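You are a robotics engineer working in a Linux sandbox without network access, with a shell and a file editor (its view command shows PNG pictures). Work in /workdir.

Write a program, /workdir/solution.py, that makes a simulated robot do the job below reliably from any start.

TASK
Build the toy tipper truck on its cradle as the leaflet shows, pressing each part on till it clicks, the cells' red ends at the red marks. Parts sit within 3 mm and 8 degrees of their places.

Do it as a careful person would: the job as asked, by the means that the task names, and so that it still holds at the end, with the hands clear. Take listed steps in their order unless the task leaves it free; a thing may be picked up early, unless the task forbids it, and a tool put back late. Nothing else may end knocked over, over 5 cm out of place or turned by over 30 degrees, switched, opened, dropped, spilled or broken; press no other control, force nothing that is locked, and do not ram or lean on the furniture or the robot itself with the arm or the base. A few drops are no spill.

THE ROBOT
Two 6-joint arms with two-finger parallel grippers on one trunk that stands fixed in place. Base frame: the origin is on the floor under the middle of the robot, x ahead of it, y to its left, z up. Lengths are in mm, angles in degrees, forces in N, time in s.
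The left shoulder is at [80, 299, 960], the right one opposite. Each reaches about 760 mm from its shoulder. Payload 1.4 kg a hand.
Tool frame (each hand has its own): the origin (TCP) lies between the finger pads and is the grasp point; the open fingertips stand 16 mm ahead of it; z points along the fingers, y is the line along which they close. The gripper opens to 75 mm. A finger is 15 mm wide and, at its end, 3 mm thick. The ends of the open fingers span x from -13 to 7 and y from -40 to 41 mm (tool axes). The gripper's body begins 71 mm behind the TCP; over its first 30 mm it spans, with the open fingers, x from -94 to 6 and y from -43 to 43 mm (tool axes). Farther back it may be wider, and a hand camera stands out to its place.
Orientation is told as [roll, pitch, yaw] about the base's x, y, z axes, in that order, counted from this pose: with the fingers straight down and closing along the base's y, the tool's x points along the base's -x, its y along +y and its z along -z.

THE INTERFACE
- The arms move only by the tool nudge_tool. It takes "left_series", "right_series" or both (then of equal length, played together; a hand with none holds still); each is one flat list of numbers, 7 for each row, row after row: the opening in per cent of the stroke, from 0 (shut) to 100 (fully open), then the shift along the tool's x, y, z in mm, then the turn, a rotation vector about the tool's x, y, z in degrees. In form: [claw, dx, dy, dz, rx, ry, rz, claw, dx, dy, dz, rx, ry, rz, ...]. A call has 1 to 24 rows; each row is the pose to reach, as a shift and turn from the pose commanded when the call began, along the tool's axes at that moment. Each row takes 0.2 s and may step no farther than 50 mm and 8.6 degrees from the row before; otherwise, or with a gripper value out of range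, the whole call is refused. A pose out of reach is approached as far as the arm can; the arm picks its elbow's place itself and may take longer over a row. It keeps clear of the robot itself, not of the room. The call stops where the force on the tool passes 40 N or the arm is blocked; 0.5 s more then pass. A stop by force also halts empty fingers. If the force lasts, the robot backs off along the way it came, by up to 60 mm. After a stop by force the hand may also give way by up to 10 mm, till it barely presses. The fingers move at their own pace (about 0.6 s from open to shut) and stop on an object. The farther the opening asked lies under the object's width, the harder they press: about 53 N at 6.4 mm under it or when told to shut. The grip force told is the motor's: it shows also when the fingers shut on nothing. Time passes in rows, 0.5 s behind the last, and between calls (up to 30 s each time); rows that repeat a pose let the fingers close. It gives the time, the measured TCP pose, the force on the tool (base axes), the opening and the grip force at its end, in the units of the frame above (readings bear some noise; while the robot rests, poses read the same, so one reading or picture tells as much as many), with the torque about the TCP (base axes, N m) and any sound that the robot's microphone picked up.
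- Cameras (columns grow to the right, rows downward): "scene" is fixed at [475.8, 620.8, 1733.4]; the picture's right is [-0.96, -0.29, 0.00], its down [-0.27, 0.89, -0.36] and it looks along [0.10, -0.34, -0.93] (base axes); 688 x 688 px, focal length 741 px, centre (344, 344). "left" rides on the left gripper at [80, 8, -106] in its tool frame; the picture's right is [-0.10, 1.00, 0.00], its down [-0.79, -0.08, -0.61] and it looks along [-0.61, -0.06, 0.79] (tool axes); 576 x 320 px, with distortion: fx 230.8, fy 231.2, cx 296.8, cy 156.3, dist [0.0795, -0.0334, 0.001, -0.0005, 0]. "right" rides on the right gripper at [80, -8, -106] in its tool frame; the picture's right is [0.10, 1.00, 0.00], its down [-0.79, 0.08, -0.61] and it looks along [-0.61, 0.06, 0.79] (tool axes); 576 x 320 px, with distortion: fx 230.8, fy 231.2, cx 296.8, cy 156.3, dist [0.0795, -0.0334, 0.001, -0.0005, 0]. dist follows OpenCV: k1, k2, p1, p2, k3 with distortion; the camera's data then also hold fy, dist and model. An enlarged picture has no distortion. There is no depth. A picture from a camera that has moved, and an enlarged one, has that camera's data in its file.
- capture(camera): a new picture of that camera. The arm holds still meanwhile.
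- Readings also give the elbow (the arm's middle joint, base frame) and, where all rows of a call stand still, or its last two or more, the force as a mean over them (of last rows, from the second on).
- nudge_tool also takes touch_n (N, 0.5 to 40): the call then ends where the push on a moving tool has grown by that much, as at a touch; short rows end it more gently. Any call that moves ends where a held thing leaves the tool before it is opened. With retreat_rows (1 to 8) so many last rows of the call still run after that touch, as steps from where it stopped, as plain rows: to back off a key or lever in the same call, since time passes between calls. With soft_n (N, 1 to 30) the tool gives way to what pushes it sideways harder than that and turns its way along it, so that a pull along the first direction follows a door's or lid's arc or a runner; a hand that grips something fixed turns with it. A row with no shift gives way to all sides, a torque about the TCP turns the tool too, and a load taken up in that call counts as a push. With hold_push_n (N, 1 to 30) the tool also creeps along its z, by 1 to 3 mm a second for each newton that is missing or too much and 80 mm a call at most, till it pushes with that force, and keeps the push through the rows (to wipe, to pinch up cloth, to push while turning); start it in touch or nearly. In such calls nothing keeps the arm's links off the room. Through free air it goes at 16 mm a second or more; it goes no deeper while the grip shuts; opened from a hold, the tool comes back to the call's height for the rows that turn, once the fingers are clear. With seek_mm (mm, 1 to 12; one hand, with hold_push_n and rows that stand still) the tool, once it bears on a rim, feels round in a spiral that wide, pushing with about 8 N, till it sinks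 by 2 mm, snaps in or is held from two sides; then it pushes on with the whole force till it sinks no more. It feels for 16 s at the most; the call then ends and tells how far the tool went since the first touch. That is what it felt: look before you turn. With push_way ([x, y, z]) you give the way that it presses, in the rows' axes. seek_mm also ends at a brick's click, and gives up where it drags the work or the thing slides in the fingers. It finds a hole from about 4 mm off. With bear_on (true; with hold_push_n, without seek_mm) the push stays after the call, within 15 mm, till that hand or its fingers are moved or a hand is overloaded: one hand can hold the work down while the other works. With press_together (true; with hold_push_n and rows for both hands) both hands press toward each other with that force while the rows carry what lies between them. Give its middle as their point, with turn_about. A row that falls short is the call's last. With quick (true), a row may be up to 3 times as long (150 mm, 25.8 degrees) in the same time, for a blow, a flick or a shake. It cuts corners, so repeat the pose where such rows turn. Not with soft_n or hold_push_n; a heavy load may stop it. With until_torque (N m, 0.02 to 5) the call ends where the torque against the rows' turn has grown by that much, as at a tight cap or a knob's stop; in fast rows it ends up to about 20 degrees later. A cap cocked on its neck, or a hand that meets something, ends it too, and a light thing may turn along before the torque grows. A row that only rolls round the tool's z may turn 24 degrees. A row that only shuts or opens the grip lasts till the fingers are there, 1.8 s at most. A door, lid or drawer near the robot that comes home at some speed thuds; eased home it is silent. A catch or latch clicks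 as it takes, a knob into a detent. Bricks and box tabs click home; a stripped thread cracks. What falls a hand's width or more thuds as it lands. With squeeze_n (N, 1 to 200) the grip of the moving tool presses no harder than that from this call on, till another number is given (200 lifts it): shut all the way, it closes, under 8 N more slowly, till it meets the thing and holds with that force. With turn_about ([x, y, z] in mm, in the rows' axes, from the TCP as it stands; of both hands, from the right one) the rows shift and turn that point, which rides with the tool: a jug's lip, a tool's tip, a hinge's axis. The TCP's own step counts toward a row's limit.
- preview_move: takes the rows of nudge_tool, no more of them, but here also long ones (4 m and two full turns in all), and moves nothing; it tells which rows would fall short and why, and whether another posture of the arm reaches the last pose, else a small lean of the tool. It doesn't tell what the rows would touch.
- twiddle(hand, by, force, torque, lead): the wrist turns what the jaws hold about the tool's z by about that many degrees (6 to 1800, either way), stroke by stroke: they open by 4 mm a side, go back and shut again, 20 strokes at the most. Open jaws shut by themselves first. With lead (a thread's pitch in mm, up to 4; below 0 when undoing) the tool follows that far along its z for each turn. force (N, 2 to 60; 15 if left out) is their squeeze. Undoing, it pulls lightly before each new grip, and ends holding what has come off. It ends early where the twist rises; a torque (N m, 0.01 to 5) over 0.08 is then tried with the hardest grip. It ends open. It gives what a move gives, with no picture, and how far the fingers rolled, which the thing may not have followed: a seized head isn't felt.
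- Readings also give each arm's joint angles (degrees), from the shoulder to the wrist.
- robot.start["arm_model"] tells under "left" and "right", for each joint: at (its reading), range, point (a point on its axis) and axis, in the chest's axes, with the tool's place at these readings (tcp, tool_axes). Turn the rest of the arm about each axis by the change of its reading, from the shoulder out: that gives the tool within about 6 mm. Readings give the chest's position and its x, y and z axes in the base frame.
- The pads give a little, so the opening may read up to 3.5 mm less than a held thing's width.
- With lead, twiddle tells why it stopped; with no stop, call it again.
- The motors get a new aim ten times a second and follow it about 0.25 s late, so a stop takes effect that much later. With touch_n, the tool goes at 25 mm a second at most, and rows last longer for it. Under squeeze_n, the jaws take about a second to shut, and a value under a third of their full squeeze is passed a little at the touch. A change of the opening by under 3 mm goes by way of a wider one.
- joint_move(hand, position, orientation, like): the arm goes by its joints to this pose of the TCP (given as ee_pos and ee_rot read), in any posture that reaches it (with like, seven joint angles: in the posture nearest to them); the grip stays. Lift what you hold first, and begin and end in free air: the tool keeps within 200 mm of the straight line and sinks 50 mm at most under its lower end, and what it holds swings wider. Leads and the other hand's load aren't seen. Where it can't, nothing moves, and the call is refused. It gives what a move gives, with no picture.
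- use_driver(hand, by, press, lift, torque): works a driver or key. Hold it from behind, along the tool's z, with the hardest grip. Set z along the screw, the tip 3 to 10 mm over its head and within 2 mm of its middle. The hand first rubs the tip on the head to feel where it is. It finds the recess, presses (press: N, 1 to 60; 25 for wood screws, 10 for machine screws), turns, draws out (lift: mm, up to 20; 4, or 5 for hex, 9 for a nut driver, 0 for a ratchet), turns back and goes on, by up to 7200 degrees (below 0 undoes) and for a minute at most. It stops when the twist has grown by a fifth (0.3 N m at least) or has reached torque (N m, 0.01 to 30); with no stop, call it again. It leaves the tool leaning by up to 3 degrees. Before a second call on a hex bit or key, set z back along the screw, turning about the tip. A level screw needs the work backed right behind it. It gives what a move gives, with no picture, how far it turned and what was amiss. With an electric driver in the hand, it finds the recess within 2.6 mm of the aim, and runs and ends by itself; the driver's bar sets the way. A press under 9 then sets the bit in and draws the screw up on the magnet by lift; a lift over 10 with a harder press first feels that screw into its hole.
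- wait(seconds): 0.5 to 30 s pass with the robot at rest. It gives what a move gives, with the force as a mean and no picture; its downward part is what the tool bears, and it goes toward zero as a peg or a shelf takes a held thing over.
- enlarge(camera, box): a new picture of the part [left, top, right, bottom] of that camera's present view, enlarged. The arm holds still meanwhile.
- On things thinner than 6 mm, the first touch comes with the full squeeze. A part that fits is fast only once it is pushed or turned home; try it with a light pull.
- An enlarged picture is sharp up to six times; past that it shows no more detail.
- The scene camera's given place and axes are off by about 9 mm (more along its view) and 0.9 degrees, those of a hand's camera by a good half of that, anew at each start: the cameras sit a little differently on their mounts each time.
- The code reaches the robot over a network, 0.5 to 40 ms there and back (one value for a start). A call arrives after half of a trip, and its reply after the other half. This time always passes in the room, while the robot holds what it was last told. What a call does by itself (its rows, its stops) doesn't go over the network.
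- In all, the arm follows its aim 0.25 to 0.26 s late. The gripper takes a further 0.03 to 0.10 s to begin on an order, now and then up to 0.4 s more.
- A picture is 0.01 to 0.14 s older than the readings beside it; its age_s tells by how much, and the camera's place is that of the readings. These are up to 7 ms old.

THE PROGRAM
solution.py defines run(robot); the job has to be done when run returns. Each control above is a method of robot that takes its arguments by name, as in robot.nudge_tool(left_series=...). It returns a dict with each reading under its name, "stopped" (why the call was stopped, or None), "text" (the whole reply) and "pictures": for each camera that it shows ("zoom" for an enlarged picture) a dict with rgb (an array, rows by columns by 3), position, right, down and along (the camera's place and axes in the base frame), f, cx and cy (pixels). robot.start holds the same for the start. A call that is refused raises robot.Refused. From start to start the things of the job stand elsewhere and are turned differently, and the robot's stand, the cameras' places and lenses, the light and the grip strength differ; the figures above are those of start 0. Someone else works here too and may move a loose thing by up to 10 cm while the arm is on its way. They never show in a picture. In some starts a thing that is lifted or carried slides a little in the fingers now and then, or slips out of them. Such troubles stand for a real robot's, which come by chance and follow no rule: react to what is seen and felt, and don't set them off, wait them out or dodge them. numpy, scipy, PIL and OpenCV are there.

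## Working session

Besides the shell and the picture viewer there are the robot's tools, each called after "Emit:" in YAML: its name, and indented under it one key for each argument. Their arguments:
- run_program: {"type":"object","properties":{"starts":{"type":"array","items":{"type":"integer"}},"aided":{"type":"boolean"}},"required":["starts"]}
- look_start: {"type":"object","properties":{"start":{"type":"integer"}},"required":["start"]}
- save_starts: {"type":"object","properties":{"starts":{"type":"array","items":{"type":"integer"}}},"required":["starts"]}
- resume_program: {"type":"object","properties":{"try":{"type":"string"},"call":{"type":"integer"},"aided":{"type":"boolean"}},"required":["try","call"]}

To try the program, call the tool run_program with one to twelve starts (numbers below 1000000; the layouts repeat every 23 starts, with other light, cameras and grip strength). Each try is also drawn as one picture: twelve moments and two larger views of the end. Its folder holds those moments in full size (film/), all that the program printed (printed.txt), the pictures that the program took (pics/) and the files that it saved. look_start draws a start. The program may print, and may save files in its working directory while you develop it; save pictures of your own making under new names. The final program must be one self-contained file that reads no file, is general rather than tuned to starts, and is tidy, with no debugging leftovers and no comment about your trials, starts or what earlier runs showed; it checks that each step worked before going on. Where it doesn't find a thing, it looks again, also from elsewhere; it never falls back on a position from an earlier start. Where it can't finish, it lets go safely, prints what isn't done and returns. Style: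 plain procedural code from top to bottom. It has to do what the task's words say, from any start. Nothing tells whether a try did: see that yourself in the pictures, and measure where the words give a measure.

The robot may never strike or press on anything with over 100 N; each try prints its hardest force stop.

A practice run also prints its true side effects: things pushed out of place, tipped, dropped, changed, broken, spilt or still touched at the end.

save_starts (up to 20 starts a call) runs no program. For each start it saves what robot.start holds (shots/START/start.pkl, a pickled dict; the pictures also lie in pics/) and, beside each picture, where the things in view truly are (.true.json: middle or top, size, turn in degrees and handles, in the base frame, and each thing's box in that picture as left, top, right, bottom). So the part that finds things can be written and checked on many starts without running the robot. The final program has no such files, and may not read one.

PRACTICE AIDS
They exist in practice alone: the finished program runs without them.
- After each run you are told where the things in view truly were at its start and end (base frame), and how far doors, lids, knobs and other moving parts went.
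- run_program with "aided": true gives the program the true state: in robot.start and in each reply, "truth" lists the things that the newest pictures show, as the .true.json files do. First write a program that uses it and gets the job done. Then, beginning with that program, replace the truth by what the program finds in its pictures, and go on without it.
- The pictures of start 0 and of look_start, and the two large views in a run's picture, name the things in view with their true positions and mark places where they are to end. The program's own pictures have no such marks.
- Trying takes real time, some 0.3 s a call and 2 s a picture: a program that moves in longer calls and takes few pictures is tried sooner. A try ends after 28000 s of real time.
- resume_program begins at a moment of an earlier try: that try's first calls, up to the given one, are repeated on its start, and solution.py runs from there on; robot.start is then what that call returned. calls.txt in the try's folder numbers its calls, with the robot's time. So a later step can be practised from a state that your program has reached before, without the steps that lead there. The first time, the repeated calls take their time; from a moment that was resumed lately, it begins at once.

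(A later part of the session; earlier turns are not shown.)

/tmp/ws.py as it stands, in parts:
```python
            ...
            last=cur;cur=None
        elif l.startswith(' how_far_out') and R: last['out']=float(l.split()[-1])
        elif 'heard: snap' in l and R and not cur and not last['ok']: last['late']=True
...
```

```bash
cd /workdir; cat src/6_plan.py; cat build.py; cat dev/f1.py dev/r.py dev/x3.py dev/plans.py
```

```text
# ---------------------------------------------------------------- keeping clear

TIP, ROOT = finger_solids(0)[:2]
FINGER_SKIN = np.vstack([skin([TIP, np.maximum(ROOT, [6, -99, -99])], 3), skin([ROOT], 7),
                         skin(carriage_solids(0)[:1], 14)])
BODY_SKIN = skin([BODY, box(-80, -10, -35, 35, -200, -120)], 16)
CAMERA_SKIN = skin([box(-13, 13, -13, 13, -27, 0)], 7)
TABLE = np.array([(0, 0, 1, 0)])
LEAFLET = np.array([(0, -0.866, 0.5, 54), (1, 0, 0, -225)])  # it leans behind one plane and ends at the other


def hand_skin(job, width):
    finger = FINGER_SKIN + [0, width / 2, 0]
    return np.vstack([finger, finger * [1, -1, 1], BODY_SKIN, apply(job.eye, CAMERA_SKIN)])


def clearance(tools, points, things, most=20, fixed=(TABLE, LEAFLET)):
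    """For each tool pose, how far points that ride on the tool keep from table, leaflet and things."""
    least = np.full(len(tools), float(most))
    for planes in fixed:
        local = planes @ tools
        least = np.minimum(least, ((local[..., :3] @ points.T).min(2) + local[..., 3]).max(1))
    for thing in things:
        form = KINDS[thing.name].form
        middle = (form.corners.min(0) + form.corners.max(0)) / 2
        radius = length(form.corners - middle).max() + most
        poses = inv(thing.pose) @ tools
        centres = apply(inv(poses), [middle])[:, 0]
        pose, point = np.nonzero((centres ** 2).sum(1)[:, None] - 2 * centres @ points.T + (points ** 2).sum(1) < radius ** 2)
        local = np.einsum("nij,nj->ni", poses[pose, :3, :3], points[point]) + poses[pose, :3, 3]
        np.minimum.at(least, pose, distance(local, form, most))
    return least


def raised(job, joints, height):
    """Joint angles that have the tool higher, and leaning more if they must."""
    for lean in (0, 6, 12, 20, 30):
        tool = tool_pose(job, joints)
        axis = np.cross(tool[:3, 3] - shoulder(job), [0, 0, 1])
        goal = shift(*tool[:3, 3] + [0, 0, height]) @ from_six(np.r_[0, 0, 0, lean * axis / length(axis)]) @ shift(*-tool[:3, 3]) @ tool
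        higher, room = reach(job, goal, joints)
        if room > 1 and higher[2] > min(joints[2] - 2, BENT + 6):
            return higher
    return joints - [0, height / 9, 0, 0, 0, 0]


def travel(job, goal):
    """Go to joint angles, by as low a way as keeps the hand and what it holds clear of everything."""
    points = hand_skin(job, job.width)
    if job.held:
        points = np.vstack([points, apply(job.in_hand, KINDS[job.held.name].skin)])
    heights = (0, 30, 60, 100, 150)
    ups, downs = ([raised(job, joints, h) if h else joints for h in heights] for joints in (job.joints, goal))
    ways = []
    for up, down in sorted(np.ndindex(5, 5), key=sum):
        corners = [job.joints, ups[up], downs[down], goal]
        legs = [np.linspace(a, b, int(length((b - a) * [10, 9, 7, 4, 4, 2]) / 18) + 2)[1:]
                for a, b in zip(corners, corners[1:]) if abs(a - b).max() > 0.01]
        tools = tool_pose(job, np.vstack([job.joints] + legs))
        clear = clearance(tools, points, others(job, job.held))
        wanted = np.minimum(16, np.minimum(*(clear[k] - 3 + 0.2 * length((tools - tools[k])[:, :3, 3]) for k in (0, -1))))
        ways.append(((clear - wanted).min(), legs))
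        if ways[-1][0] >= 0:
            break
    for leg in max(ways, key=lambda way: way[0])[1]:
        follow(job, np.vstack([leg[1:-1:2], leg[-1]]))
    jump(job, job.joints)


def approach(job, goal, offset):
    """Travel to a tool pose shifted by an offset, or by as much of it as the arm reaches."""
    travel(job, line(job, shift(*offset) @ goal, goal, None, 2)[0])


def hover(job, anchor, azimuth, tilt):
    """Travel to a hand pose, or to one as much nearer to the shoulder and as much turned away from it
    as the joints need to keep well off their ends."""
    toward, aslant = shoulder(job) - anchor, wrap(bearing(job, anchor) - azimuth)
    goals = np.array([hand_pose(anchor + nearer * toward, azimuth + share * aslant, tilt)
                      for share in (0, 0.25, 0.5, 1) for nearer in np.arange(0, 0.2, 0.02)])
    travel(job, joints_for(job, goals[reach(job, goals)[1].clip(max=20).argmax()]))


def hand_pose(anchor, azimuth, tilt, roll=0):
    """The tool pose that has the fingertips' lower corner at the anchor. The fingers lean from straight down
    by tilt toward the azimuth, and that plane is rolled about the azimuth's line."""
    return shift(*anchor) @ turn(z=azimuth) @ turn(x=roll) @ turn(y=180 - tilt) @ shift(-6.5, 0, -16)


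def grips(name, far=False):
    """Ways to hold a kind of thing: the tool's poses in its frame, the widths between the pads and demerits.
    With far, also those that reach farthest and serve only to fetch it nearer."""
    def ways(width, anchors, azimuths, tilts, best, twist=0, roll=0, demerit=0.0):
        return [(turn(z=azimuth) @ hand_pose((-back, side, height), twist, tilt, roll), width,
                 demerit + abs(tilt - best) / 25 + (twist + roll) / 20 + k / 5)
                for k, (back, side, height) in enumerate(anchors) for azimuth in azimuths for tilt in tilts]

    if name == "chassis":
        found = (ways(54, [(50, 0, 8)], [180], range(10, 55, 4), 24)
                 + ways(54, [(10, 0, 6)], [0], range(0, 49, 4), 20, demerit=1))
    elif name == "axle":
        found = ways(30, [(6, 0, 8.5)], [0, 180], range(20, 53, 4), 28)
    elif name == "gearbox":
        found = (ways(26, [(-1, 0, 12.5), (3, 0, 12.5)], [180], range(0, 57, 4), 36)
                 + ways(26, [(6, 0, 12.5)], [0], range(0, 49, 4), 20))
    elif name == "cell":
        found = ways(14, [(5, 0, -3.5)], [0, 180], range(-12, 49, 4), 24)
    elif name == "cover":
        found = ways(54, [(6, 0, 9)], [0, 180], range(10, 59, 4), 30)
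    elif name == "wheel":
        found = (ways(44, [(4, 0, -5), (0, 0, -5), (-3, 0, -5)], [90, -90], range(16, 53, 4), 30)
                 + ways(44, [(-5.5, 0, -5), (-7.5, 0, -5)], [-90], range(40, 55, 2), 40, demerit=0.6))
    elif name == "cab":
        found = (ways(52, [(4, 0, 30)], [180, 0], range(10, 67, 4), 34)
                 + ways(52, [(16, 0, 30)], [180], range(50, 67, 2), 34))
    elif name == "bed":
        found = ways(58, [(0, 0, 14), (20, 0, 16), (40, 0, 22)], [180], range(10, 63, 4), 34)
        found += far * ways(3, [(39, 27.5, 33)], [180], range(40, 69, 2), 40, demerit=1)
        for twist in far * (0, 6, 12, 18, 24):
            found += ways(3, [(6, twist / 7 - 59.5, 33)], [90], range(40, 69, 2), 40, twist=twist, demerit=1)
    else:
        found = ways(16, [(3, 0, 4)], range(-45, 46, 15), range(12, 53, 4), 28)
        for roll, back, height in far * ((0, 3, 6), (0, 0, 7.5), (12, 0, 7.5), (18, 0, 7.5), (24, 0, 7.5), (29, 0, 8)):
            found += ways(16, [(back, 0, height)], [-0.8 * roll], np.arange(50, 59, 0.5), 28, roll=roll, demerit=1 - back / 5)
    return [np.array(column) for column in zip(*found)]


def grips_all_round(name, pose):
    """Ways to hold a thing that lies anyhow, told as by grips: from all sides that have the fingers point down."""
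    spins = range(-60, 91, 30) if on_end(name, pose) else [0]
    found = []
    for axis, width, place in HANDLES[name]:
        for spin, sense, depth in product(spins, (0, 180), (5, 1) if name in AXES else (5, 1, -3.5)):
            handle = spun(name, spin) @ shift(*place) @ turn(z=sense + 90 * (axis == 0))
            ways = (handle @ turn(y=angle) @ shift(z=depth - 16) for angle in range(0, 360, 3))
            found += [(way, width, (5 - depth) / 6 + abs(spin) / 200) for way in ways
                      if -0.68 < -(pose @ way)[2, 0] < 0.82 and (pose @ way)[2, 2] < -0.56]
    return [np.array(column) for column in zip(*found)]


def squared(grip):
    """A grip as it is once the pads have turned flat faces square to themselves."""
    pad, across = apply(grip, [3, 0, 10]), grip[:3, 1]
    return shift(*pad) @ from_six(np.r_[0, 0, 0, np.degrees(np.cross(across, across.round()))]) @ shift(*-pad) @ grip


def rate(job, thing, tools, widths, spare, way=DOWN, force=0):
    """A mark in mm for how well the hand can hold a thing at these tool poses, having come along a way."""
    joints, room = reach(job, tools)
    for k in np.flatnonzero(room > 0) if force else ():
        pushing = joints[k] + push_lead(job, joints[k], force * way)
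        room[k] = min(room[k], (pushing - job.arm.limits[0]).min(), (job.arm.limits[1] - pushing).min())
    before, room_before = reach(job, shift(*-18 * way) @ tools, joints)
    elbow = np.minimum(joints, before)[:, 2] + min(job.errors[2], 0)
    marks = np.min([room, room_before + 3, 0.5 + (elbow - BENT) / 10, (elbow - BENT + 6) / 2], 0).clip(max=8)
    for width in set(widths):
        points = hand_skin(job, min(width + spare, STROKE))
        for back in (0, 14):
            some = np.flatnonzero((widths == width) & (marks > -4))
            clear = clearance(shift(*-back * way) @ tools[some], points, others(job, thing), 8)
            marks[some] = np.minimum(marks[some], clear)
    return marks


def rate_swing(job, thing, poses):
    """A mark for grips that meet a flat face askew: the thing swings square as the fingers close."""
    swings = np.array([pose @ inv(squared(pose)) for pose in poses])
    angles = length(to_six(swings)[:, 3:])
    free = clearance(thing.pose @ swings, KINDS[thing.name].skin, others(job, thing), 20, []) - 14
    return np.where((angles > 1) & (thing.name not in AXES), np.minimum(free, 3 - angles / 16), 8)


def merit(*marks):
    """One figure for several marks: the least counts most, and little is gained past 3 mm."""
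    return np.minimum(np.min(np.broadcast_arrays(*marks), 0), 3) + 0.05 * sum(marks)


def seat_pose(seat, offset=np.eye(4)):
    """Where a part is to be; an offset is taken about its origin, along the axes of what it sits on."""
    return seat.on.pose @ shift(*seat.place) @ offset @ seat.turned


def rate_seats(job, thing, seats, poses, widths):
    """A mark for each seat and each grip."""
    return np.array([rate(job, thing, seat_pose(seat) @ poses, widths, 3, seat.way, seat.most) - seat.demerit
                     for seat in seats])


def table_room(job, tools, widths):
    """How far the hand keeps from the table at tool poses."""
    return clearance(tools, hand_skin(job, min(widths.max() + 12, STROKE)), [], 8, [TABLE])


def resting_places(job, thing, lie):
    """Free places to set a thing down in a lie, and their demerits: spots on the table where parts lay,
    and the holders of its kind."""
    known = [other for other in job.things if other.name in PARTS and other.home is not None]
    spots = [middle_of(new_thing(other.name, other.home))[:2] for other in known if not KINDS[other.name].rest]
    spots.sort(key=lambda spot: length(spot - shoulder(job)[:2]))
    places = [shift(*spot) @ turn(z=angle) @ lying(thing.name, lie) for spot in spots[:4] for angle in range(0, 360, 12)]
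    held = KINDS[thing.name].rest and lie == UPRIGHT
    holders = [other.home @ turn(z=angle) for other in known if held and other.name == thing.name for angle in (0, 180)]
    demerits = np.r_[np.full(len(places), 2.0 * bool(held)), np.zeros(len(holders))]
    places = np.array(places + holders)
    obstacles = [other for other in others(job, thing) if other.name != "holder"]
    free = clearance(places, KINDS[thing.name].skin, obstacles, 12, [LEAFLET])
    return places[free >= free.max() - 3], demerits[free >= free.max() - 3]


def onward(job, thing, seats, lie):
    """The grips that take a thing on from a lie, as grips tells them, and marks for them where they lead:
    at a seat, or on the table in a better lie."""
    if lie == UPRIGHT:
        poses, widths, demerits = grips(thing.name)
        return poses, widths, demerits, rate_seats(job, thing, seats, poses, widths).max(0)
    poses, widths, demerits = grips_all_round(thing.name, lying(thing.name, lie))
    marks = np.max([table_room(job, lying(thing.name, better) @ poses, widths)
                    for better in better_lies(thing.name, lie)], 0)
    return poses, widths, demerits, np.minimum(marks, table_room(job, lying(thing.name, lie) @ poses, widths))


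def staging(job, thing, seats, lie, poses, widths):
    """For each of these grips, the merit and the pose of the best place to set the thing down in a lie,
    from where it can be taken on."""
    next_poses, next_widths, demerits, marks = onward(job, thing, seats, lie)
    places, drawbacks = resting_places(job, thing, lie)
    again = np.max([merit(rate(job, thing, places @ next_poses[k], next_widths[[k] * len(places)], 12), marks[k])
                    - demerits[k] for k in np.argsort(demerits - merit(marks))[:4]], 0) - drawbacks
    places, again = (values[np.argsort(-again)[:480 // len(poses)]] for values in (places, again))
    merits = np.array([again + merit(rate(job, thing, places @ pose, np.full(len(places), width), 12))
                       for pose, width in zip(poses, widths)])
    return merits.max(1), places[merits.argmax(1)]


def out_of_reach(job, thing):
    """Whether it is the beacon, standing so far off that only the fingertips get to it."""
    far = length((thing.pose[:3, 3] - shoulder(job))[:2]) > 640
    return far and thing.name == "beacon" and lie_of(thing) == UPRIGHT


def choose_grip(job, thing, seats):
    """The best grip for a thing where it lies, and its width. Unless it serves at a seat, also the lie
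    in which it is to set the thing down first."""
    lie, spare = lie_of(thing), 14 if thing.name == "cover" else 8  # a touch on its rim would tip the cover over
    here = np.array([-99])
    if lie == UPRIGHT:
        poses, widths, demerits, seated = onward(job, thing, seats, lie)
        here = rate(job, thing, thing.pose @ poses, widths, spare)
        direct = merit(here, seated) - demerits
        best = direct.argmax()
        good = thing.taken or direct[best] > (merit(8, seated) - demerits).max() - 2
        if good and here[best] > 0.5 and seated[best] > min(0.5, seated.max() - 1):
            return poses[best], widths[best], None
        poses, widths, demerits = grips(thing.name, far=True)
        here = np.minimum(rate(job, thing, thing.pose @ poses, widths, spare), rate_swing(job, thing, poses))
        if out_of_reach(job, thing) and here.max() > -2:
            return poses[(merit(here) - demerits).argmax()], widths[0], lie
    if here.max() < 1.5:
        more = grips_all_round(thing.name, thing.pose)
        marks = rate(job, None, thing.pose @ more[0], more[1], spare)
        if lie != UPRIGHT or marks.max() > here.max() + 0.7:
            (poses, widths, demerits), here = more, marks
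    for aim in better_lies(thing.name, lie) + [lie]:
        marks = np.minimum(here, table_room(job, lying(thing.name, aim) @ poses, widths))
        if marks.max() > (-5 if aim == lie else 1):
            some = np.flatnonzero(marks > min(marks.max() - 0.7, 3))
            some = some[np.argsort(demerits[some], kind="stable")][:48]
            some = some[::len(some) // 12 + 1]
            later = staging(job, thing, seats, aim, poses[some], widths[some])[0]
            best = some[(merit(here[some]) - 0.5 * demerits[some] + later).argmax()]
            if aim == lie or later.max() > 1.5:
                return poses[best], widths[best], aim
    raise Trouble(f"the hand can't get at the {thing.name}")


import sys,glob
src=''.join(open(f).read() for f in sorted(glob.glob('/workdir/src/*.py')))
if len(sys.argv)>1:
    src+='\n\n'+open('/workdir/dev/wrap.py').read()+'\n'
    for a in sys.argv[1:]: src+=(open(a).read() if a.endswith('.py') else a)+'\n'
open('/workdir/solution.py','w').write(src.rstrip()+'\n')
compile(src,'s','exec')
import traceback
START=int(os.path.basename(os.getcwd()).split('_start')[-1]) if '_start' in os.getcwd() else -1
PLAN=PLANS.get(START,{})
DEV.mode=None;DEV.rng=np.random.default_rng(START%1000+7*SEED)
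def force_drop(job,where):
    t=job.held
    if t and DEV.mode==where:
        DEV.mode=None;print(f'FORCED DROP {t.name} {where} at',middle_of(new_thing(t.name,tool_pose(job)@job.in_hand)))
        job.robot.nudge_tool(left_series=[min(100,(job.width+9)/.75),0,0,0,0,0,0]*2) if job.width>20 else job.robot.nudge_tool(left_series=[(job.width+9)/.75,0,0,0,0,0,0]*2)
        jaws(job,0)
_offer=offer
def offer(job,seat,aside):
    DEV.offering=True
    try: r=_offer(job,seat,aside)
    finally: DEV.offering=False
    force_drop(job,'seat');return r
DEV.offering=False
_approach=approach
def approach(job,goal,offset):
    force_drop(job,'lift')
    if job.held and DEV.offering and DEV.mode=='way':
        mid=(reach(job,shift(z=25)@goal)[0]+raised(job,job.joints,50))/2;travel(job,mid);force_drop(job,'way')
    _approach(job,goal,offset)
    if job.held and DEV.offering:
        force_drop(job,'above')
        if DEV.mode=='near':
            travel(job,reach(job,shift(*DEV.rng.uniform((-18,-28,4),(18,6,15)))@tool_pose(job),job.joints)[0]);force_drop(job,'near')
def build_truck(job):
    for name in PLAN.get('parts',PARTS):
        name,_,DEV.mode=name.partition(':')
        if DEV.calls>PLAN.get('cap',1400): break
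        DEV.cap=DEV.calls+PLAN.get('each',380)
        loose = [thing for thing in job.things if thing.name == name and not thing.fitted and not getattr(thing,'skip',0)]
        t=min(loose, key=lambda thing: np.inf if thing.lost else thing.pose[:2, 3] @ [1, 0.7])
        try: mount(job,t)
        except Exception as e:
            DEV.cap=1e9;print('FAILED',name,repr(e));t.skip=1
            if not isinstance(e,(Trouble,TimeoutError)): print(' '+traceback.format_exc())
            if not PLAN and isinstance(e,(Trouble,TimeoutError)): raise Trouble('stop')
            job.held=None;job.clicked=False
            with suppress(Trouble): recover(job,[])
            w=[w for w in whats_true(job,t.name) if all(length(middle_of(o)-w[0])>9 for o in others(job,t) if o.name==t.name)]
            if w: t.pose,t.lost=shift(*w[0][0])@turn(z=w[0][1])@turn(x=w[0][2]-90*(name=='wheel'))@shift(*-KINDS[name].middle),False
            if name=='chassis': break
        DEV.cap=1e9
_cg=choose_grip
def choose_grip(job,t,seats):
    try: return _cg(job,t,seats)
    except Trouble:
        checkpoint(job,f'stuck{DEV.calls}');t.stuck=getattr(t,'stuck',0)+1
        if t.stuck>3: raise TimeoutError('stuck')
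        raise
_ph=press_home
def press_home(job,s,g,l):
    if DEV.mode=='soft': s=SimpleNamespace(**{**vars(s),'most':3})
    _ph(job,s,g,l)
def run(robot): _run(Proxy(robot))
def traced(name,after):
    f=globals()[name]
    def g(job,*a,**k):
        n=DEV.calls;t=time.time();r=f(job,*a,**k);s=after(job,r,DEV.calls-n,*a)
        if s: print(f' {name}[{DEV.calls}]',s,f'{time.time()-t:.0f}s' if time.time()-t>8 else '')
        return r
    globals()[name]=g
def gdesc(G):
    z=G[:3,2];y=G[:3,1];az=np.degrees(np.arctan2(-y[0],y[1]));return f'N {apply(G,[6.5,0,16])} az {az:.0f} tilt {np.degrees(np.arctan2(z[0]*np.cos(np.radians(az))+z[1]*np.sin(np.radians(az)),-z[2])):.0f}'
traced('choose_grip',lambda job,r,n,t,s:f'{t.name} at {middle_of(t)} h {heading(t.pose):.0f} up {t.pose[2,:3]}: '+(gdesc(r[0]) if lie_of(t)==UPRIGHT else 'W '+gdesc(t.pose@r[0]))+f' lie {r[2]}')
traced('grasp',lambda job,r,n,t,G,w,s:f'{r} width {job.width} '+(f'in hand {to_six(job.in_hand@G)} q {job.joints}' if r else ''))
traced('lift',lambda job,r,n:n>1 and 'drawn out')
traced('draw_near',lambda job,r,n:'done')
traced('set_down',lambda job,r,n,s,l:f'{l} tool {gdesc(tool_pose(job))}')
traced('offer',lambda job,r,n,s,a:f'{n} calls aside {a} miss {gap(r[0],tool_pose(job))} q {job.joints}')
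traced('press',lambda job,r,n,g,l,f:DEV.verbose and f'F {np.array(f)} off {-gap(g,tool_pose(job))}')
traced("press_home",lambda job,r,n,s,g,l:f'clicked {job.clicked}')
traced('how_far_out',lambda job,r,n,s:f'{r:.1f}')
traced('poke',lambda job,r,n,s,t:f'clicked {job.clicked}')
traced('squeeze_on',lambda job,r,n,s,t:f'{n} calls clicked {job.clicked} {gdesc(tool_pose(job))} q {job.joints}')
traced('review',lambda job,r,n,t:f'lost {t.lost} off {min((gap(t.pose,seat_pose(s)) for s in seats_for(job,t)),key=length)}')
traced('go_in',lambda job,r,n,s,g,l:f'off {-gap(g,tool_pose(job))[:3]}')
def true_rel(job,name):
    DEV.calls+=1;T=[(true_pose(t),t['tilt']) for t in job.robot.r.capture(camera='scene').get('truth',[]) if t['name'].split()[-1] in KINDS]
    c=[(p,k) for (n,p),k in T if n=='chassis']
    if c: print('  TRUE chassis',to_six(c[0][0])[[0,1,2,5]],c[0][1],[(n,str(to_six(inv(c[0][0])@p)[[0,1,2,5]]),k) for (n,p),k in T if n==name and p[2,3]>35])
_mount=mount
def mount(job,t):
    try: _mount(job,t)
    finally:
        if job.robot.start.get('truth'): true_rel(job,t.name)
        checkpoint(job,t.name+str(sum(o.fitted and o.name==t.name for o in job.things)))
def part(job,n,k=0): return [t for t in job.things if t.name==n][k]
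_bw=best_way_round
def best_way_round(view,name,pose,spread):
    r=_bw(view,name,pose,spread);print(f' spot {name} {r[0]:.2f} {r[1][:2,3]} h {heading(r[1]):.0f}');return r
_run=run
_ready=get_ready
def get_ready(job): _ready(job);checkpoint(job,'ready')
def resume(robot,path):
    job=restore(robot,path);take_readings(job,robot.start)
    try: build_truck(job)
    except Trouble as e: print(e)
    leave(job)

def whats_true(job,name):
    if not job.robot.start.get('truth'): return []
    DEV.calls+=1;T=[t for t in job.robot.r.capture(camera='scene').get('truth',[])+(DEV.truth or []) if t['name'].endswith(name)]
    return sorted({(tuple(apply(inv(WB0),t['centre']).round().tolist()),round(wrap(t['yaw']+135)),t['tilt']) for t in T})
_seek=seek
def seek(job,t,seats):
    t0=time.time();_seek(job,t,seats)
    print(f'  SEEK[{DEV.calls}] {t.name} lost {t.lost} at {middle_of(t)} up {t.pose[2,:3]} h {heading(t.pose):.0f} {time.time()-t0:.0f}s TRUE',[w for w in whats_true(job,t.name) if all(length(middle_of(o)-w[0])>9 for o in others(job,t) if o.name==t.name)])
    checkpoint(job,f'seek{DEV.calls}')
_ch=changes
def changes(job,view):
    R=_ch(job,view);im=view.rgb.copy()
    for p in R:
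        cv2.drawContours(im,cv2.findContours(p.astype(np.uint8),cv2.RETR_LIST,cv2.CHAIN_APPROX_NONE)[0],-1,(255,0,255),1)
    cv2.imwrite(f'ch{DEV.calls:04d}.jpg',im[...,::-1]);print(' changes',[int(p.sum()) for p in R]);return R
_sf=spot_fallen
def spot_fallen(job,view,thing,ground,poses):
    t=time.time();DEV.quiet=True;R=_sf(job,view,thing,ground,poses);DEV.quiet=False
    if R:
        print(f' spot_fallen[{DEV.calls}]',[f'{s:.2f} {apply(p,KINDS[thing.name].middle).round()} {p[2,:3]}' for s,p in R[:2]])
        overlay(view,[(KINDS[thing.name].form,R[0][1])],f'sf{DEV.calls:04d} {R[0][0]:.2f}')
    return R
_lo=look_over
def look_over(job,thing):
    DEV.over=_lo(job,thing);print(' look_over',gdesc(tool_pose(job)));return DEV.over
_ms=make_sure
def make_sure(job,close,thing,ground,guesses):
    t=time.time();_ff=fit_fallen
    def ff(job,view,name,pose,ground,spread):
        DEV.quiet=True;r=_ff(job,view,name,pose,ground,spread)
        if spread[2]==4: print(f'  o0 second {r[0]:.2f} {apply(r[1],KINDS[name].middle).round()} {r[1][2,:3]} h {heading(r[1]):.0f}')
        return r
    globals()['fit_fallen']=ff
    try: s,p=_ms(job,close,thing,ground,guesses)
    finally: globals()['fit_fallen']=_ff;DEV.quiet=False
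    r=job.robot;job.robot=None;b=job.before;job.before=None
    pickle.dump((job,close,DEV.over,thing,guesses,DEV.truth),open(f'ms{DEV.calls:04d}.pk','wb'));job.robot=r;job.before=b
    print(f' make_sure[{DEV.calls}] {s:.2f} {apply(p,KINDS[thing.name].middle).round()} up {p[2,:3]} {time.time()-t:.0f}s')
    overlay(DEV.over,[(KINDS[thing.name].form,p)],f'ms{DEV.calls:04d} {s:.2f}')
    return s,p
SEED=1
PLANS={}
```

```bash
cd /workdir; sed -i "s/last\['out'\]=float(l.split()\[-1\])/last['out']=float(l.split()[1])/" /tmp/ws.py; python3 /tmp/ws.py 35
```

```text
043_start37 far  n0 q3  100 go x  0.5 z -1.0 short  0.3 | p1 x  0.5 z -1.2 adv  2.0 -- 8.1
043_start37 far  n0 q3   44 go x  1.1 z -0.7 short  0.9 | p1 x  0.4 z -1.2 adv  2.9 late 7.9
038_start31 far  n0 q3   66 go x -0.2 z -0.4 short  0.5 | p1 x -0.8 z  0.6 adv  4.8 late 5.0
035_start10 far  n2 q3   40 go x  0.5 z -0.4 short  0.6 | p1 x -1.1 z -0.2 adv  2.6 OK  
041_start15 far  n1 q3   49 go x -1.6 z -0.1 short  1.5 | p1 x -1.9 z  0.6 adv  2.6 OK  0.7
043_start19 far  n0 q3   46 go x -0.5 z  0.1 short  0.6 | p1 x -0.7 z  0.4 adv  2.6 OK  0.4
038_start48 far  n0 q3   52 go x -0.7 z  0.2 short -0.3 | p1 x -1.5 z  0.6 adv  5.1 OK  4.1
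043_start37 far  n1 q3  100 go x  2.7 z  0.2 short  0.6 | p1 x  2.0 z -0.6 adv  3.3 OK  
038_start31 far  n0 q3   52 go x -0.7 z  0.4 short  1.1 | p1 x -1.5 z  0.5 adv  4.1 -- 6.6
041_start12 far  n0 q3   43 go x -0.6 z  0.4 short  0.5 | p1 x -1.6 z  0.3 adv  2.7 OK  
035_start2 far  n0 q3   39 go x  0.8 z  0.6 short  0.7 | p1 x -1.7 z  0.2 adv  5.6 OK  
043_start17 far  n0 q3   52 go x -0.9 z  0.6 short  0.5 | p1 x -1.3 z  0.0 adv  3.1 OK  
043_start19 far  n0 q3   56 go x -1.0 z  0.6 short  0.8 | p1 x -0.2 z  0.6 adv  4.0 OK  
043_start22 far  n0 q3   48 go x  0.0 z  0.7 short  0.5 | p1 x -1.1 z  0.3 adv  1.8 -- 7.6
035_start10 far  n0 q3   44 go x  0.4 z  0.9 short  0.7 | p1 x -0.4 z -0.2 adv  9.5 OK  
043_start17 far  n4 q3   54 go x -2.6 z  0.9 short  2.6 | p1 x -4.1 z  0.5 adv  3.1 -- 9.5
043_start22 far  n0 q3   54 go x -0.2 z  1.0 short  0.0 | p1 x  0.0 z  1.9 adv  7.1 OK  
035_start11 far  n0 q3   40 go x -0.5 z  1.1 short  1.3 | p1 x -1.7 z -0.2 adv  5.6 OK  3.9
039_start6 far  n0 q3   52 go x -0.6 z  1.1 short  1.8 | p1 x -1.2 z  0.7 adv  3.8 OK  
041_start15 far  n0 q3   48 go x -1.4 z  1.1 short  2.3 | p1 x -1.9 z -0.5 adv  2.4 -- 8.6
043_start17 far  n6 q3   55 go x  2.0 z  1.1 short  7.1 | p1 x  1.3 z  3.6 adv  3.2 -- 12.6
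035_start6 far  n0 q3   48 go x -0.9 z  1.2 short  0.7 | p1 x -0.9 z  0.7 adv  3.0 OK  
041_start15 far  n0 q3   57 go x  1.3 z  1.2 short  1.5 | p1 x  0.0 z  2.2 adv  2.2 OK  
043_start22 far  n1 q3   47 go x -0.3 z  1.2 short  0.3 | p1 x -0.4 z  1.3 adv  4.4 OK  
035_start7 far  n0 q3   48 go x -1.1 z  1.3 short  1.2 | p1 x -0.6 z -0.2 adv  3.6 OK  
039_start11 far  n0 q3   58 go x -0.1 z  1.3 short  0.2 | p1 x  0.0 z  0.9 adv  8.3 OK  
035_start11 far  n0 q3   54 go x -1.4 z  1.4 short  1.1 | p1 x -0.7 z -0.2 adv  2.8 OK  
039_start6 far  n0 q3   45 go x -1.7 z  1.4 short  0.2 | p1 x -0.9 z  2.5 adv  5.3 OK  
038_start31 far  n1 q3   51 go x -0.8 z  1.6 short -1.2 | p1 x -1.4 z  1.1 adv  8.2 OK  0.7
039_start7 far  n0 q3   60 go x -1.0 z  1.6 short  0.4 | p1 x -0.2 z  1.3 adv  4.8 OK  
035_start7 far  n0 q3   43 go x -0.6 z  1.7 short  0.3 | p1 x -1.4 z  2.1 adv  2.7 -- 7.6
039_start7 far  n0 q3   54 go x  0.1 z  1.7 short  2.1 | p1 x -2.1 z  1.7 adv  3.3 OK  
039_start11 far  n0 q3   53 go x  0.2 z  1.8 short  1.0 | p1 x -1.6 z  1.2 adv  4.6 OK  
035_start7 far  n1 q3   42 go x  0.5 z  1.9 short  1.6 | p1 x -0.7 z  1.1 adv  4.4 OK  0.8
035_start8 far  n1 q3   58 go x  0.4 z  2.0 short  1.7 | p1 x -1.2 z -0.5 adv  4.5 OK  
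038_start48 far  n0 q3   60 go x  0.5 z  2.2 short  2.2 | p1 x -0.2 z  2.3 adv  7.6 OK  3.7
043_start17 far  n0 q3   54 go x  2.2 z  2.2 short  4.4 | p1 x  1.5 z  4.0 adv  2.0 -- 11.0
035_start8 far  n0 q3   53 go x  0.0 z  2.4 short  1.5 | p1 x -1.1 z  3.7 adv  2.1 OK  
043_start17 far  n2 q3   54 go x  1.2 z  2.4 short  5.0 | p1 x  0.9 z  4.6 adv  2.3 -- 12.3
043_start17 far  n3 q3   56 go x  2.1 z  2.4 short  4.5 | p1 x  1.8 z  4.3 adv  2.6 -- 11.0
035_start6 far  n0 q3   45 go x  2.0 z  2.5 short  5.7 | p1 x  0.4 z  5.0 adv  4.6 -- 11.9
041_start12 far  n0 q3   54 go x -1.4 z  2.8 short  0.9 | p1 x -1.4 z  2.0 adv  3.4 OK  
043_start17 far  n0 q3   62 go x -0.4 z  2.9 short  1.3 | p1 x -0.6 z  2.7 adv  9.0 OK  
035_start8 far  n0 q3   46 go x -1.3 z  3.3 short  1.0 | p1 x -3.2 z  4.7 adv  1.8 -- 10.1
035_start2 far  n0 q3   47 go x -1.1 z  3.4 short  2.2 | p1 x  0.1 z  1.0 adv 10.6 OK  
043_start17 far  n5 q3   54 go x -0.5 z  3.4 short  0.5 | p1 x -1.3 z  3.4 adv  1.3 -- 8.3
043_start17 far  n1 q3   54 go x -0.1 z  3.6 short  2.3 | p1 x -2.6 z  3.3 adv  4.0 -- 7.5
035_start10 far  n0 q3   40 go x -0.8 z  3.7 short  1.2 | p1 x -2.4 z  5.3 adv  3.2 -- 9.7
035_start10 far  n1 q3   40 go x -0.4 z  4.0 short  1.3 | p1 x -1.1 z  5.1 adv  1.7 -- 9.6
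035_start6 far  n1 q3   50 go x  1.5 z  4.7 short  4.4 | p1 x  0.5 z  7.7 adv  2.3 -- 13.1
038_start48 near n6 q3   68 go x  0.4 z -4.2 short  1.4 | p1 x  1.0 z -3.9 adv  1.5 -- 10.5
038_start48 near n2 q3   66 go x  1.3 z -3.1 short  1.5 | p1 x  1.5 z -2.6 adv  0.9 -- 10.3
043_start37 near n2 q3   57 go x  0.2 z -2.5 short  1.0 | p1 x -0.2 z -2.3 adv  2.5 -- 9.8
038_start48 near n3 q3   65 go x -1.1 z -2.1 short  2.1 | p1 x -0.4 z -2.1 adv  1.1 -- 10.2
039_start6 near n2 q3   99 go x  0.8 z -1.7 short  3.2 | p1 x  1.0 z -1.9 adv  0.7 -- 12.3
043_start22 near n0 q3   71 go x  0.6 z -1.6 short  1.6 | p1 x  0.1 z -1.4 adv  1.7 late 7.7
043_start37 near n4 q3   57 go x  0.8 z -1.5 short  1.4 | p1 x  0.7 z -2.2 adv  2.6 -- 8.6
043_start37 near n0 q3   57 go x -0.1 z -1.4 short  0.9 | p1 x -1.2 z -1.5 adv  3.8 -- 8.2
043_start17 near n0 q3  104 go x  0.2 z -1.1 short -0.1 | p1 x  0.4 z  1.7 adv  7.1 OK  
038_start48 near n1 q3   66 go x  1.7 z -1.0 short  2.6 | p1 x  1.3 z  0.3 adv  3.2 -- 8.6
035_start11 near n0 q3  107 go x -0.3 z -1.0 short  1.0 | p1 x  0.6 z  0.3 adv  2.1 OK  
038_start48 near n0 q3   67 go x -0.3 z -1.0 short  1.2 | p1 x -0.1 z  0.2 adv  3.2 -- 8.0
039_start6 near n3 q3   99 go x -1.6 z -1.0 short  3.5 | p1 x -1.4 z -0.7 adv  0.9 -- 12.8
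035_start2 near n0 q3   66 go x  0.0 z -0.8 short  1.0 | p1 x  0.1 z  0.8 adv  7.8 OK  
035_start8 near n0 q3  105 go x  0.4 z -0.8 short  0.7 | p1 x  1.0 z  0.0 adv  1.9 OK  
038_start48 near n0 q3   99 go x  0.0 z -0.8 short  1.0 | p1 x -0.2 z  2.2 adv  9.0 OK  1.0
039_start6 near n0 q3   99 go x -1.5 z -0.8 short  2.6 | p1 x -0.1 z -0.1 adv  1.3 -- 11.6
035_start10 near n0 q3  103 go x -0.6 z -0.7 short  1.4 | p1 x  0.4 z  0.8 adv  7.2 OK  
039_start11 near n0 q3  106 go x  0.6 z -0.7 short  1.5 | p1 x  0.1 z  3.6 adv  7.9 OK  
043_start17 near n0 q3   68 go x -0.2 z -0.7 short  1.7 | p1 x -0.3 z  0.3 adv  3.2 late 7.4
043_start19 near n0 q3   69 go x -0.6 z -0.7 short  1.9 | p1 x  0.1 z  0.7 adv  9.1 OK  
043_start37 near n3 q3   56 go x -1.1 z -0.6 short  1.0 | p1 x -1.1 z -0.9 adv  2.9 -- 7.9
041_start15 near n0 q3  100 go x  0.4 z -0.6 short  0.5 | p1 x  0.7 z  2.4 adv  8.2 OK  
035_start8 near n0 q3   70 go x  0.1 z -0.5 short  0.4 | p1 x  0.2 z  2.5 adv  9.4 OK  
038_start31 near n0 q3  101 go x -0.1 z -0.5 short -0.0 | p1 x  0.9 z  0.8 adv  8.7 OK  0.8
041_start12 near n0 q3   67 go x  0.3 z -0.5 short  0.9 | p1 x -0.1 z  0.1 adv  2.0 OK  
035_start11 near n0 q3   71 go x  0.4 z -0.4 short  1.3 | p1 x -0.3 z  0.7 adv  2.5 OK  
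035_start2 near n0 q3  103 go x  0.1 z -0.3 short  0.5 | p1 x  1.3 z  1.6 adv  7.9 OK  
038_start48 near n4 q3   66 go x  0.5 z -0.3 short  0.9 | p1 x  0.2 z  0.8 adv  2.3 -- 7.7
043_start22 near n0 q3  101 go x  1.0 z -0.3 short  1.2 | p1 x  0.5 z  3.7 adv  7.7 OK  
035_start10 near n0 q3   67 go x  0.3 z -0.2 short  0.3 | p1 x  0.1 z  0.8 adv  8.1 OK  
038_start48 near n0 q3   65 go x  0.7 z -0.2 short  0.5 | p1 x  0.8 z  0.0 adv  1.9 -- 7.8
035_start7 near n0 q3   68 go x  0.0 z -0.1 short  1.3 | p1 x  0.9 z  1.3 adv  8.2 OK  
039_start11 near n0 q3   72 go x  1.5 z -0.1 short  2.2 | p1 x  0.0 z  2.9 adv  7.2 OK  
039_start7 near n0 q3  104 go x  0.1 z -0.1 short -0.2 | p1 x  0.6 z  0.8 adv  7.1 OK  
041_start12 near n0 q3  100 go x  1.2 z -0.1 short  1.8 | p1 x  1.0 z  4.1 adv  8.1 OK  
043_start37 near n0 q3   71 go x  0.1 z -0.1 short  0.6 | p1 x  1.0 z -0.2 adv  9.3 OK  
039_start6 near n0 q3   68 go x  0.4 z  0.0 short  2.4 | p1 x  0.2 z  3.0 adv  8.4 OK  
043_start19 near n0 q3  100 go x  0.4 z  0.0 short  0.4 | p1 x  0.3 z  1.9 adv  7.4 OK  
043_start37 near n1 q3   56 go x  0.8 z  0.0 short -0.0 | p1 x  0.4 z -0.4 adv  2.2 -- 7.4
039_start7 near n0 q3   68 go x  1.1 z  0.1 short  1.1 | p1 x  0.1 z  0.7 adv  3.0 OK  
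035_start7 near n0 q3  104 go x  0.2 z  0.2 short  0.1 | p1 x  0.4 z  0.9 adv  6.4 OK  
038_start31 near n0 q3   71 go x  0.3 z  0.2 short -0.5 | p1 x  0.6 z  0.9 adv  8.8 OK  1.9
041_start15 near n0 q3   71 go x  0.1 z  0.3 short  0.1 | p1 x  0.3 z  0.2 adv  7.5 OK  
039_start6 near n4 q3  100 go x  1.5 z  0.3 short  1.6 | p1 x  1.2 z  1.9 adv  7.1 OK  
035_start6 near n0 q3   61 go x  0.4 z  0.4 short  1.5 | p1 x -0.5 z  2.1 adv  7.7 OK  
035_start6 near n0 q3  100 go x  0.7 z  0.8 short  1.6 | p1 x  0.8 z  1.7 adv  7.9 OK  
038_start48 near n1 q3   64 go x -0.2 z  1.0 short  1.0 | p1 x  0.1 z  3.9 adv  8.6 OK  1.8
038_start48 near n5 q3   66 go x -0.8 z  1.6 short  1.9 | p1 x  0.1 z  2.8 adv  4.1 -- 7.7
039_start6 near n1 q3   99 go x -1.7 z  1.9 short  3.3 | p1 x -1.4 z  2.6 adv  1.1 -- 11.4
043_start37 near n5 q3   56 go x -0.4 z  2.1 short  1.2 | p1 x  0.2 z -0.7 adv  6.8 OK  
```

```bash
cd /workdir; for r in runs/043_*; do echo $r; grep '== CK' $r/log.txt | tail -1; ls -l --time-style=full-iso $r/ck_ready.pkl $r/log.txt | awk '{print $7,$9}'; done; cat src/7_survey.py
```

```text
runs/043_start17
== CK beacon1 call 787 clock 1144.2 real 2201
13:09:37.997177249 runs/043_start17/ck_ready.pkl
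13:44:07.553241238 runs/043_start17/log.txt
runs/043_start19
== CK beacon1 call 666 clock 971.7 real 1800
13:09:49.421566670 runs/043_start19/ck_ready.pkl
13:37:25.718223798 runs/043_start19/log.txt
runs/043_start22
== CK beacon1 call 1030 clock 1583.4 real 2963
13:09:39.003669954 runs/043_start22/ck_ready.pkl
13:56:42.085264567 runs/043_start22/log.txt
runs/043_start37
== CK beacon1 call 793 clock 1209.8 real 2264
13:09:41.205168937 runs/043_start37/ck_ready.pkl
13:45:11.025243200 runs/043_start37/log.txt
# ---------------------------------------------------------------- finding the things on the table

TABLE_HEIGHTS = (750, 800, 700, 850, 650)
WORK_AREA = np.mgrid[-380:351:4, -260:81:4, 0:1].reshape(3, -1).T
WIDE_AREA = np.mgrid[-400:421:3, -290:141:3, 0:1].reshape(3, -1).T
PLAINEST_FIRST = ("cell", "bed", "cab", "cover", "beacon", "axle", "chassis", "wheel", "gearbox")
FOLDED_OUTWARD = np.array([-67.0, 4, 97, 79, 90, 0])


def new_thing(name, pose=None):
    """A thing of the job. Without a pose it counts as lost till it is found."""
    return SimpleNamespace(name=name, pose=pose, home=pose, lost=pose is None, fitted=False, taken=False,
                           sought=False)


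def balance_colours(job, view, camera):
    spots = np.array([spot for _, spot in KINDS["cradle"].spots])
    shown = spots[in_sight(view, spots, [view.hand])]
    if len(shown):
        job.balance[camera] = CRADLE_COLOUR / np.median(view.rgb[cells_of(view, project(view, shown))], 0).clip(60)


def find_cradle(job):
    """Find the cradle with the scene camera, which faces the leaflet. Make its frame the one that places
    are told in, and choose the arm."""
    view = make_view(job.robot.capture(camera="scene")["pictures"]["scene"])
    places = np.mgrid[150:900:5, -1000:1001:5, 0:1].reshape(3, -1).T
    places = places[length(abs(places[:, :2]) - abs(job.arm.points[0, :2])) < 780]
    found = (pose for height in TABLE_HEIGHTS
             for score, pose in detect_upright(view, "cradle", places + [0, 0, height], 1) if score > 1.12)
    pose, job.scene = next(found, None), view.pose
    if pose is None:
        raise Trouble("the cradle doesn't show")
    if apply(inv(pose), view.pose[:3, 3])[1] > 0:
        pose = pose @ turn(z=180)
    use_arm(job, "left" if pose[1, 3] > 0 else "right")
    take_readings(job, job.robot.wait(seconds=0.5))
    view = look(job, corners([new_thing("cradle", pose)], 40), "scene")
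    sight = apply(inv(pose), view.pose[:3, 3])
    spread = np.diag([3.0, 3, 0, 0, 0, 2])
    spread[:3, 2] = 25 * sight / length(sight)
    job.base = inv(fit([(KINDS["cradle"].form, view)], pose, spread[:, [0, 1, 2, 5]]).pose)
    job.scene = view.pose = job.base @ view.pose
    view.hand = (view.hand[0], tool_pose(job))
    balance_colours(job, view, "scene")
    job.things[0].pose, job.things[0].lost, job.things[0].fitted = np.eye(4), False, True
    jump(job, job.joints)


def ways_round(name, pose):
    """An upright pose, and those turned about the thing's middle that it may be mistaken for."""
    middle = shift(*KINDS[name].middle)
    angles = dict(cover=(0, 90), cab=(0, 90, 180, 270), wheel=(0,)).get(name, range(0, KINDS[name].period, 180))
    return [pose @ middle @ turn(z=angle) @ inv(middle) for angle in angles]


def best_way_round(view, name, pose, spread):
    """Fit a thing as it is thought to lie and turned round: the best score of edges and colours, and that pose."""
    fits = [fit([(KINDS[name].form, view)], way, spread) for way in ways_round(name, pose)]
    score, pose = best_apart([(f.share + colour_share(view, KINDS[name], f.pose), f.pose) for f in fits])[0]
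    return score, right_way_round(view, pose) if name == "wheel" else pose


def facing_out(job, name, pose):
    """A pose, spun to suit the arm if it is that of a round thing whose axis stands upright."""
    if not on_end(name, pose):
        return pose
    x, y, _ = pose[:3, HANDLES[name][0][0]]
    return pose @ spun(name, (bearing(job, pose[:3, 3]) + 90 - np.degrees(np.arctan2(y, x))) * pose[2, AXES[name]].round())


def note_pose(job, thing, pose):
    """Take a thing as found. Where it is found first is its home."""
    thing.pose, thing.lost = facing_out(job, thing.name, pose), False
    if thing.home is None:
        thing.home = thing.pose.copy()


def spot(job, view, camera, thing):
    """Look for a lost thing in a view of the table, and make sure of it in a closer one."""
    places = WORK_AREA + [0, 0, KINDS[thing.name].rest]
    for other in (other for other in others(job) if other.name != "holder"):
        local, size = apply(inv(other.pose), places), KINDS[other.name]
        places = places[((local < size.low - 6) | (local > size.high + 6))[:, :2].any(1)]
    best, found = 1.0, None
    for _, pose in detect_upright(block(job, view, []), thing.name, places, 3):
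        close = look(job, corners([new_thing(thing.name, pose)], 20), camera)
        score, pose = best_way_round(close, thing.name, pose, (2, 2, 0, 0, 0, 3 * (KINDS[thing.name].period > 1)))
        best, found = (score, pose) if score > best else (best, found)
        if best > 1.2:
            break
    if found is not None:
        note_pose(job, thing, found)


def spot_lost(job, camera="scene"):
    view = look(job, WORK_AREA, camera)
    for thing in sorted((t for t in job.things if t.lost), key=lambda t: PLAINEST_FIRST.index(t.name)):
        spot(job, view, camera, thing)


def step_aside(job):
    travel(job, FOLDED_OUTWARD)


def survey(job):
    """Find the lost things: with the scene camera, and failing that with the hand's, from several places."""
    step_aside(job)
    spot_lost(job)
    for anchor, azimuth, tilt in (((30, -190, 130), 110, 5), ((-110, -130, 130), 150, 25), ((200, -130, 130), 90, 0)):
        if any(thing.lost for thing in job.things):
            hover(job, anchor, azimuth, tilt)
            spot_lost(job, job.side)


def note_table(job, thing):
    """Keep a picture of the table with a thing blotted out, to tell later where that thing has got to."""
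    step_aside(job)
    view = look(job, WIDE_AREA, "scene")
    job.before = view.rgb.astype(np.float32)
    if not thing.lost:
        cv2.fillConvexPoly(job.before, cv2.convexHull(project(view, corners([thing])).astype(np.int32)), (-99,) * 3)


def changes(job, view):
    """Masks of the largest patches in which a view differs from the picture that was kept."""
    gain = np.median((view.rgb + 1.0) / (job.before.clip(0) + 1))
    difference = abs(cv2.GaussianBlur(view.rgb - gain * job.before, (0, 0), 1)).max(2)
    mask = cv2.morphologyEx(np.uint8(difference > 9 + 3 * np.median(difference)), cv2.MORPH_OPEN, np.ones((3, 3)))
    count, labels = cv2.connectedComponents(cv2.dilate(mask, np.ones((13, 13))))
    patches = [mask * (labels == label) for label in range(1, count)]
    return sorted((patch for patch in patches if patch.sum() > 30), key=lambda patch: -int(patch.sum()))[:4]


def look_at_change(job, view, patch):
    """A close view of a patch of change, with no edges but those in it."""
    pixels = np.argwhere(patch)[:, ::-1]
    rays = np.c_[(np.vstack([pixels.min(0) - 10, pixels.max(0) + 10]) - view.centre) / view.f, np.ones(2)]
    close = look(job, apply(view.pose, 1000 * rays), "scene")
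    scale = close.f / view.f
    mask = cv2.warpAffine(patch, np.c_[scale * np.eye(2), close.centre - scale * (view.centre - 0.5)], close.size)
    close.maps["change"] = mask > 0
    inside = cv2.dilate(mask, np.ones((int(6 * scale),) * 2))[cells_of(close, close.places)] > 0
    set_edges(close, close.places[inside], close.angles[inside], close.strengths[inside])
    return close


def relief(job):
    """A function that tells how high the known things reach at places on the table."""
    def cells(points):
        return tuple(np.moveaxis(points[..., :2] / 2 + 350, -1, 0).astype(int).clip(0, 699))

    tops = np.zeros((700, 700))
    for other in others(job):
        points = apply(other.pose, skin(KINDS[other.name].form.solids, 1.5))
        np.maximum.at(tops, cells(points), points[:, 2])
    return lambda points: tops[cells(points)]


def come_to_rest(ground, body, places):
    """Places for the middle of a body of points, each brought to the height at which it rests on the ground."""
    return np.c_[places[:, :2], (ground(places[:, None] + 0.85 * body) - body[:, 2]).max(1)]


def fallen_poses(view, name, ground):
    """Turns that a fallen thing may have, each with the places near a change where it would rest on the ground."""
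    floor = WIDE_AREA + ground(WIDE_AREA)[:, None] * [0, 0, 1]
    area = WIDE_AREA[np.any([shows(view, "change", floor + [0, 0, height]) for height in (7, 16, 28, 44)], 0)]
    leaning = dict(cell=[(0, y) for y in range(-24, 25, 12)], wheel=[(x, 0) for x in range(0, 91, 15)])
    points = np.random.default_rng(0).permutation(KINDS[name].skin)[:200]
    for lie in leaning.get(name, [UPRIGHT] + LIES.get(name, [])):
        for angle in range(0, 1 if on_end(name, turn(*lie)) else 360, 12):
            turned = turn(z=angle) @ turn(*lie) @ shift(*-KINDS[name].middle)
            yield turned, come_to_rest(ground, apply(turned, points), area)


def likely_poses(thing, seats, ground):
    """Where a lost thing is apt to be: in a seat, or straight under the place where it was last."""
    poses = [shift(*-2 * seat.way) @ seat_pose(seat) for seat in seats]
    if thing.pose is not None:
        middle = middle_of(thing)
        place = come_to_rest(ground, apply(thing.pose, KINDS[thing.name].skin) - middle, middle[None])[0]
        poses.append(shift(*place - middle) @ thing.pose)
    return poses


def fit_fallen(job, view, name, pose, ground, spread):
    """The score and the pose of a fit that lets a thing lean. What nearly lies flat on the table is made to,
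    and what leans on nothing or lies in the leaflet scores less."""
    sort = KINDS[name]
    axes = np.diag(np.array(freedom(name, 0, 7), float))
    axes[:3, :3] = pose[:3, :3].T * spread
    result = fit([(sort.form, view)], pose, axes[:, axes.any(0)], pose @ shift(*sort.middle))
    score = result.share * result.count / (result.count + 50) + 0.6 * colour_share(view, fallen(name), result.pose)
    thing = new_thing(name, result.pose)
    flat, middle = lying(name, lie_of(thing)), middle_of(thing)
    flat = turn(z=heading(thing.pose @ inv(flat))) @ flat
    floor = ground(middle + 0.7 * apply(flat, sort.skin)).max()
    height = floor + apply(flat, sort.middle)[2]
    score -= 0.3 * (clearance(thing.pose[None], sort.skin, [], 0, [LEAFLET])[0] < -24)
    if floor < 8 and length(gap(thing.pose, flat)[3:]) < 9 and abs(height - middle[2]) < 10:
        sight = view.pose[:3, 3] - middle
        x, y, _ = middle + sight * (height - middle[2]) / sight[2]
        return score + 0.06, shift(x, y, floor) @ flat
    return score - 0.25 * (clearance(thing.pose[None], sort.skin, others(job), 6, [LEAFLET])[0] > 5), thing.pose


def spot_fallen(job, view, thing, ground, poses):
    """Scored poses, from the best down, for a thing that lies about at one of these in a view of a change."""
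    poses = [pose for pose in poses if shows(view, "change", apply(pose, KINDS[thing.name].skin)).mean() > 0.1]
    return sorted((fit_fallen(job, view, thing.name, pose, ground, (3, 3, 1.5)) for pose in poses),
                  key=lambda result: -result[0])


def look_over(job, points):
    """Go to where the hand's camera sees the most of these points, and give its view from there."""
    middle = points.mean(0)
    ways = np.array(list(product((55, 85, 115), (-40, 0, 40), (-30, 0, 30), (-15, 5, 25, 45))))
    tools = np.array([shift(*middle) @ turn(z=bearing(job, middle) + aside) @ hand_pose((ahead, 0, height), 0, tilt)
                      for height, aside, ahead, tilt in ways])
    marks = rate(job, None, tools, np.full(len(tools), STROKE), 0).clip(max=4) - length(ways - [55, 0, 0, 15]) / 300
    view = make_view(job.robot.start["pictures"][job.side])
    for k in np.flatnonzero(marks > 0):
        view.pose, view.hand = tools[k] @ job.eye, (hand_shape(STROKE), tools[k])
        marks[k] += 3 * len(in_sight(view, points, block(job, view, []).blockers)) / len(points)
    jaws(job, STROKE)
    travel(job, joints_for(job, tools[marks.argmax()]))
    locate_hand(job, look(job, corners(truck(job))))
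    view = look(job, np.vstack([points + way for way in 20 * np.vstack([np.eye(3), -np.eye(3)])]))
    view.maps["change"] = np.ones(view.rgb.shape[:2], bool)
    return view


def make_sure(job, close, thing, ground, guesses):
    """The best score and pose for a thing by both cameras, once the scene camera has made its guesses."""
    view = look_over(job, np.vstack([apply(pose, KINDS[thing.name].skin[::5]) for _, pose in guesses[:8]]))
    more = detect(view, fallen(thing.name), fallen_poses(close, thing.name, ground), 8, 0.3)
    results = []
    for score, pose in guesses[:8] + spot_fallen(job, close, thing, ground, more)[:6]:
        second, seen = fit_fallen(job, view, thing.name, pose, ground, (4, 4, 4))
        results.append((score + second, seen, view) if second > 0.6 else (score + 0.6, pose, close))
    score, pose, view = max(results, key=lambda result: result[0])
    return score, right_way_round(view, pose) if thing.name == "wheel" else pose


def seek(job, thing, seats):
    """Find a thing that fell or was moved: among what has changed on the table, or else anywhere."""
    step_aside(job)
    view, ground, finds = look(job, WIDE_AREA, "scene"), relief(job), []
    for patch in changes(job, view):
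        close = look_at_change(job, view, patch)
        if len(close.places) > 30:
            poses = detect(close, fallen(thing.name), fallen_poses(close, thing.name, ground), 10, 0.3)
            guesses = spot_fallen(job, close, thing, ground, poses + likely_poses(thing, seats, ground))
            finds += [(close, guesses)] * bool(guesses and guesses[0][0] > 0.55)
    best, found = 1.3, None
    for close, guesses in sorted(finds, key=lambda find: -find[1][0][0]):
        if best < 1.75:
            score, pose = make_sure(job, close, thing, ground, guesses)
            best, found = (score, pose) if score > best else (best, found)
    if found is None:
        return survey(job)
    note_pose(job, thing, found)
    thing.sought = True


def find_hand(job):
    """Learn how the hand truly stands by looking at the cradle from several sides."""
    job.errors, job.doubt, seen = np.zeros(18), first_doubt(job), 0
    for anchor, azimuth, tilt in (((40, -80, 150), 115, 15), ((40, -30, 100), 75, 40),
                                  ((0, -10, 110), 110, 25), ((-15, -5, 110), 180, 35)):
        hover(job, anchor, azimuth, tilt)
        view = look(job, corners(truck(job), 10 if seen else 60))
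        if locate_hand(job, view):
            if not seen and len(truck(job)) == 1:
                balance_colours(job, view, job.side)
            seen += 1
    if seen < 2:
        raise Trouble("the hand's camera doesn't see the cradle")
```

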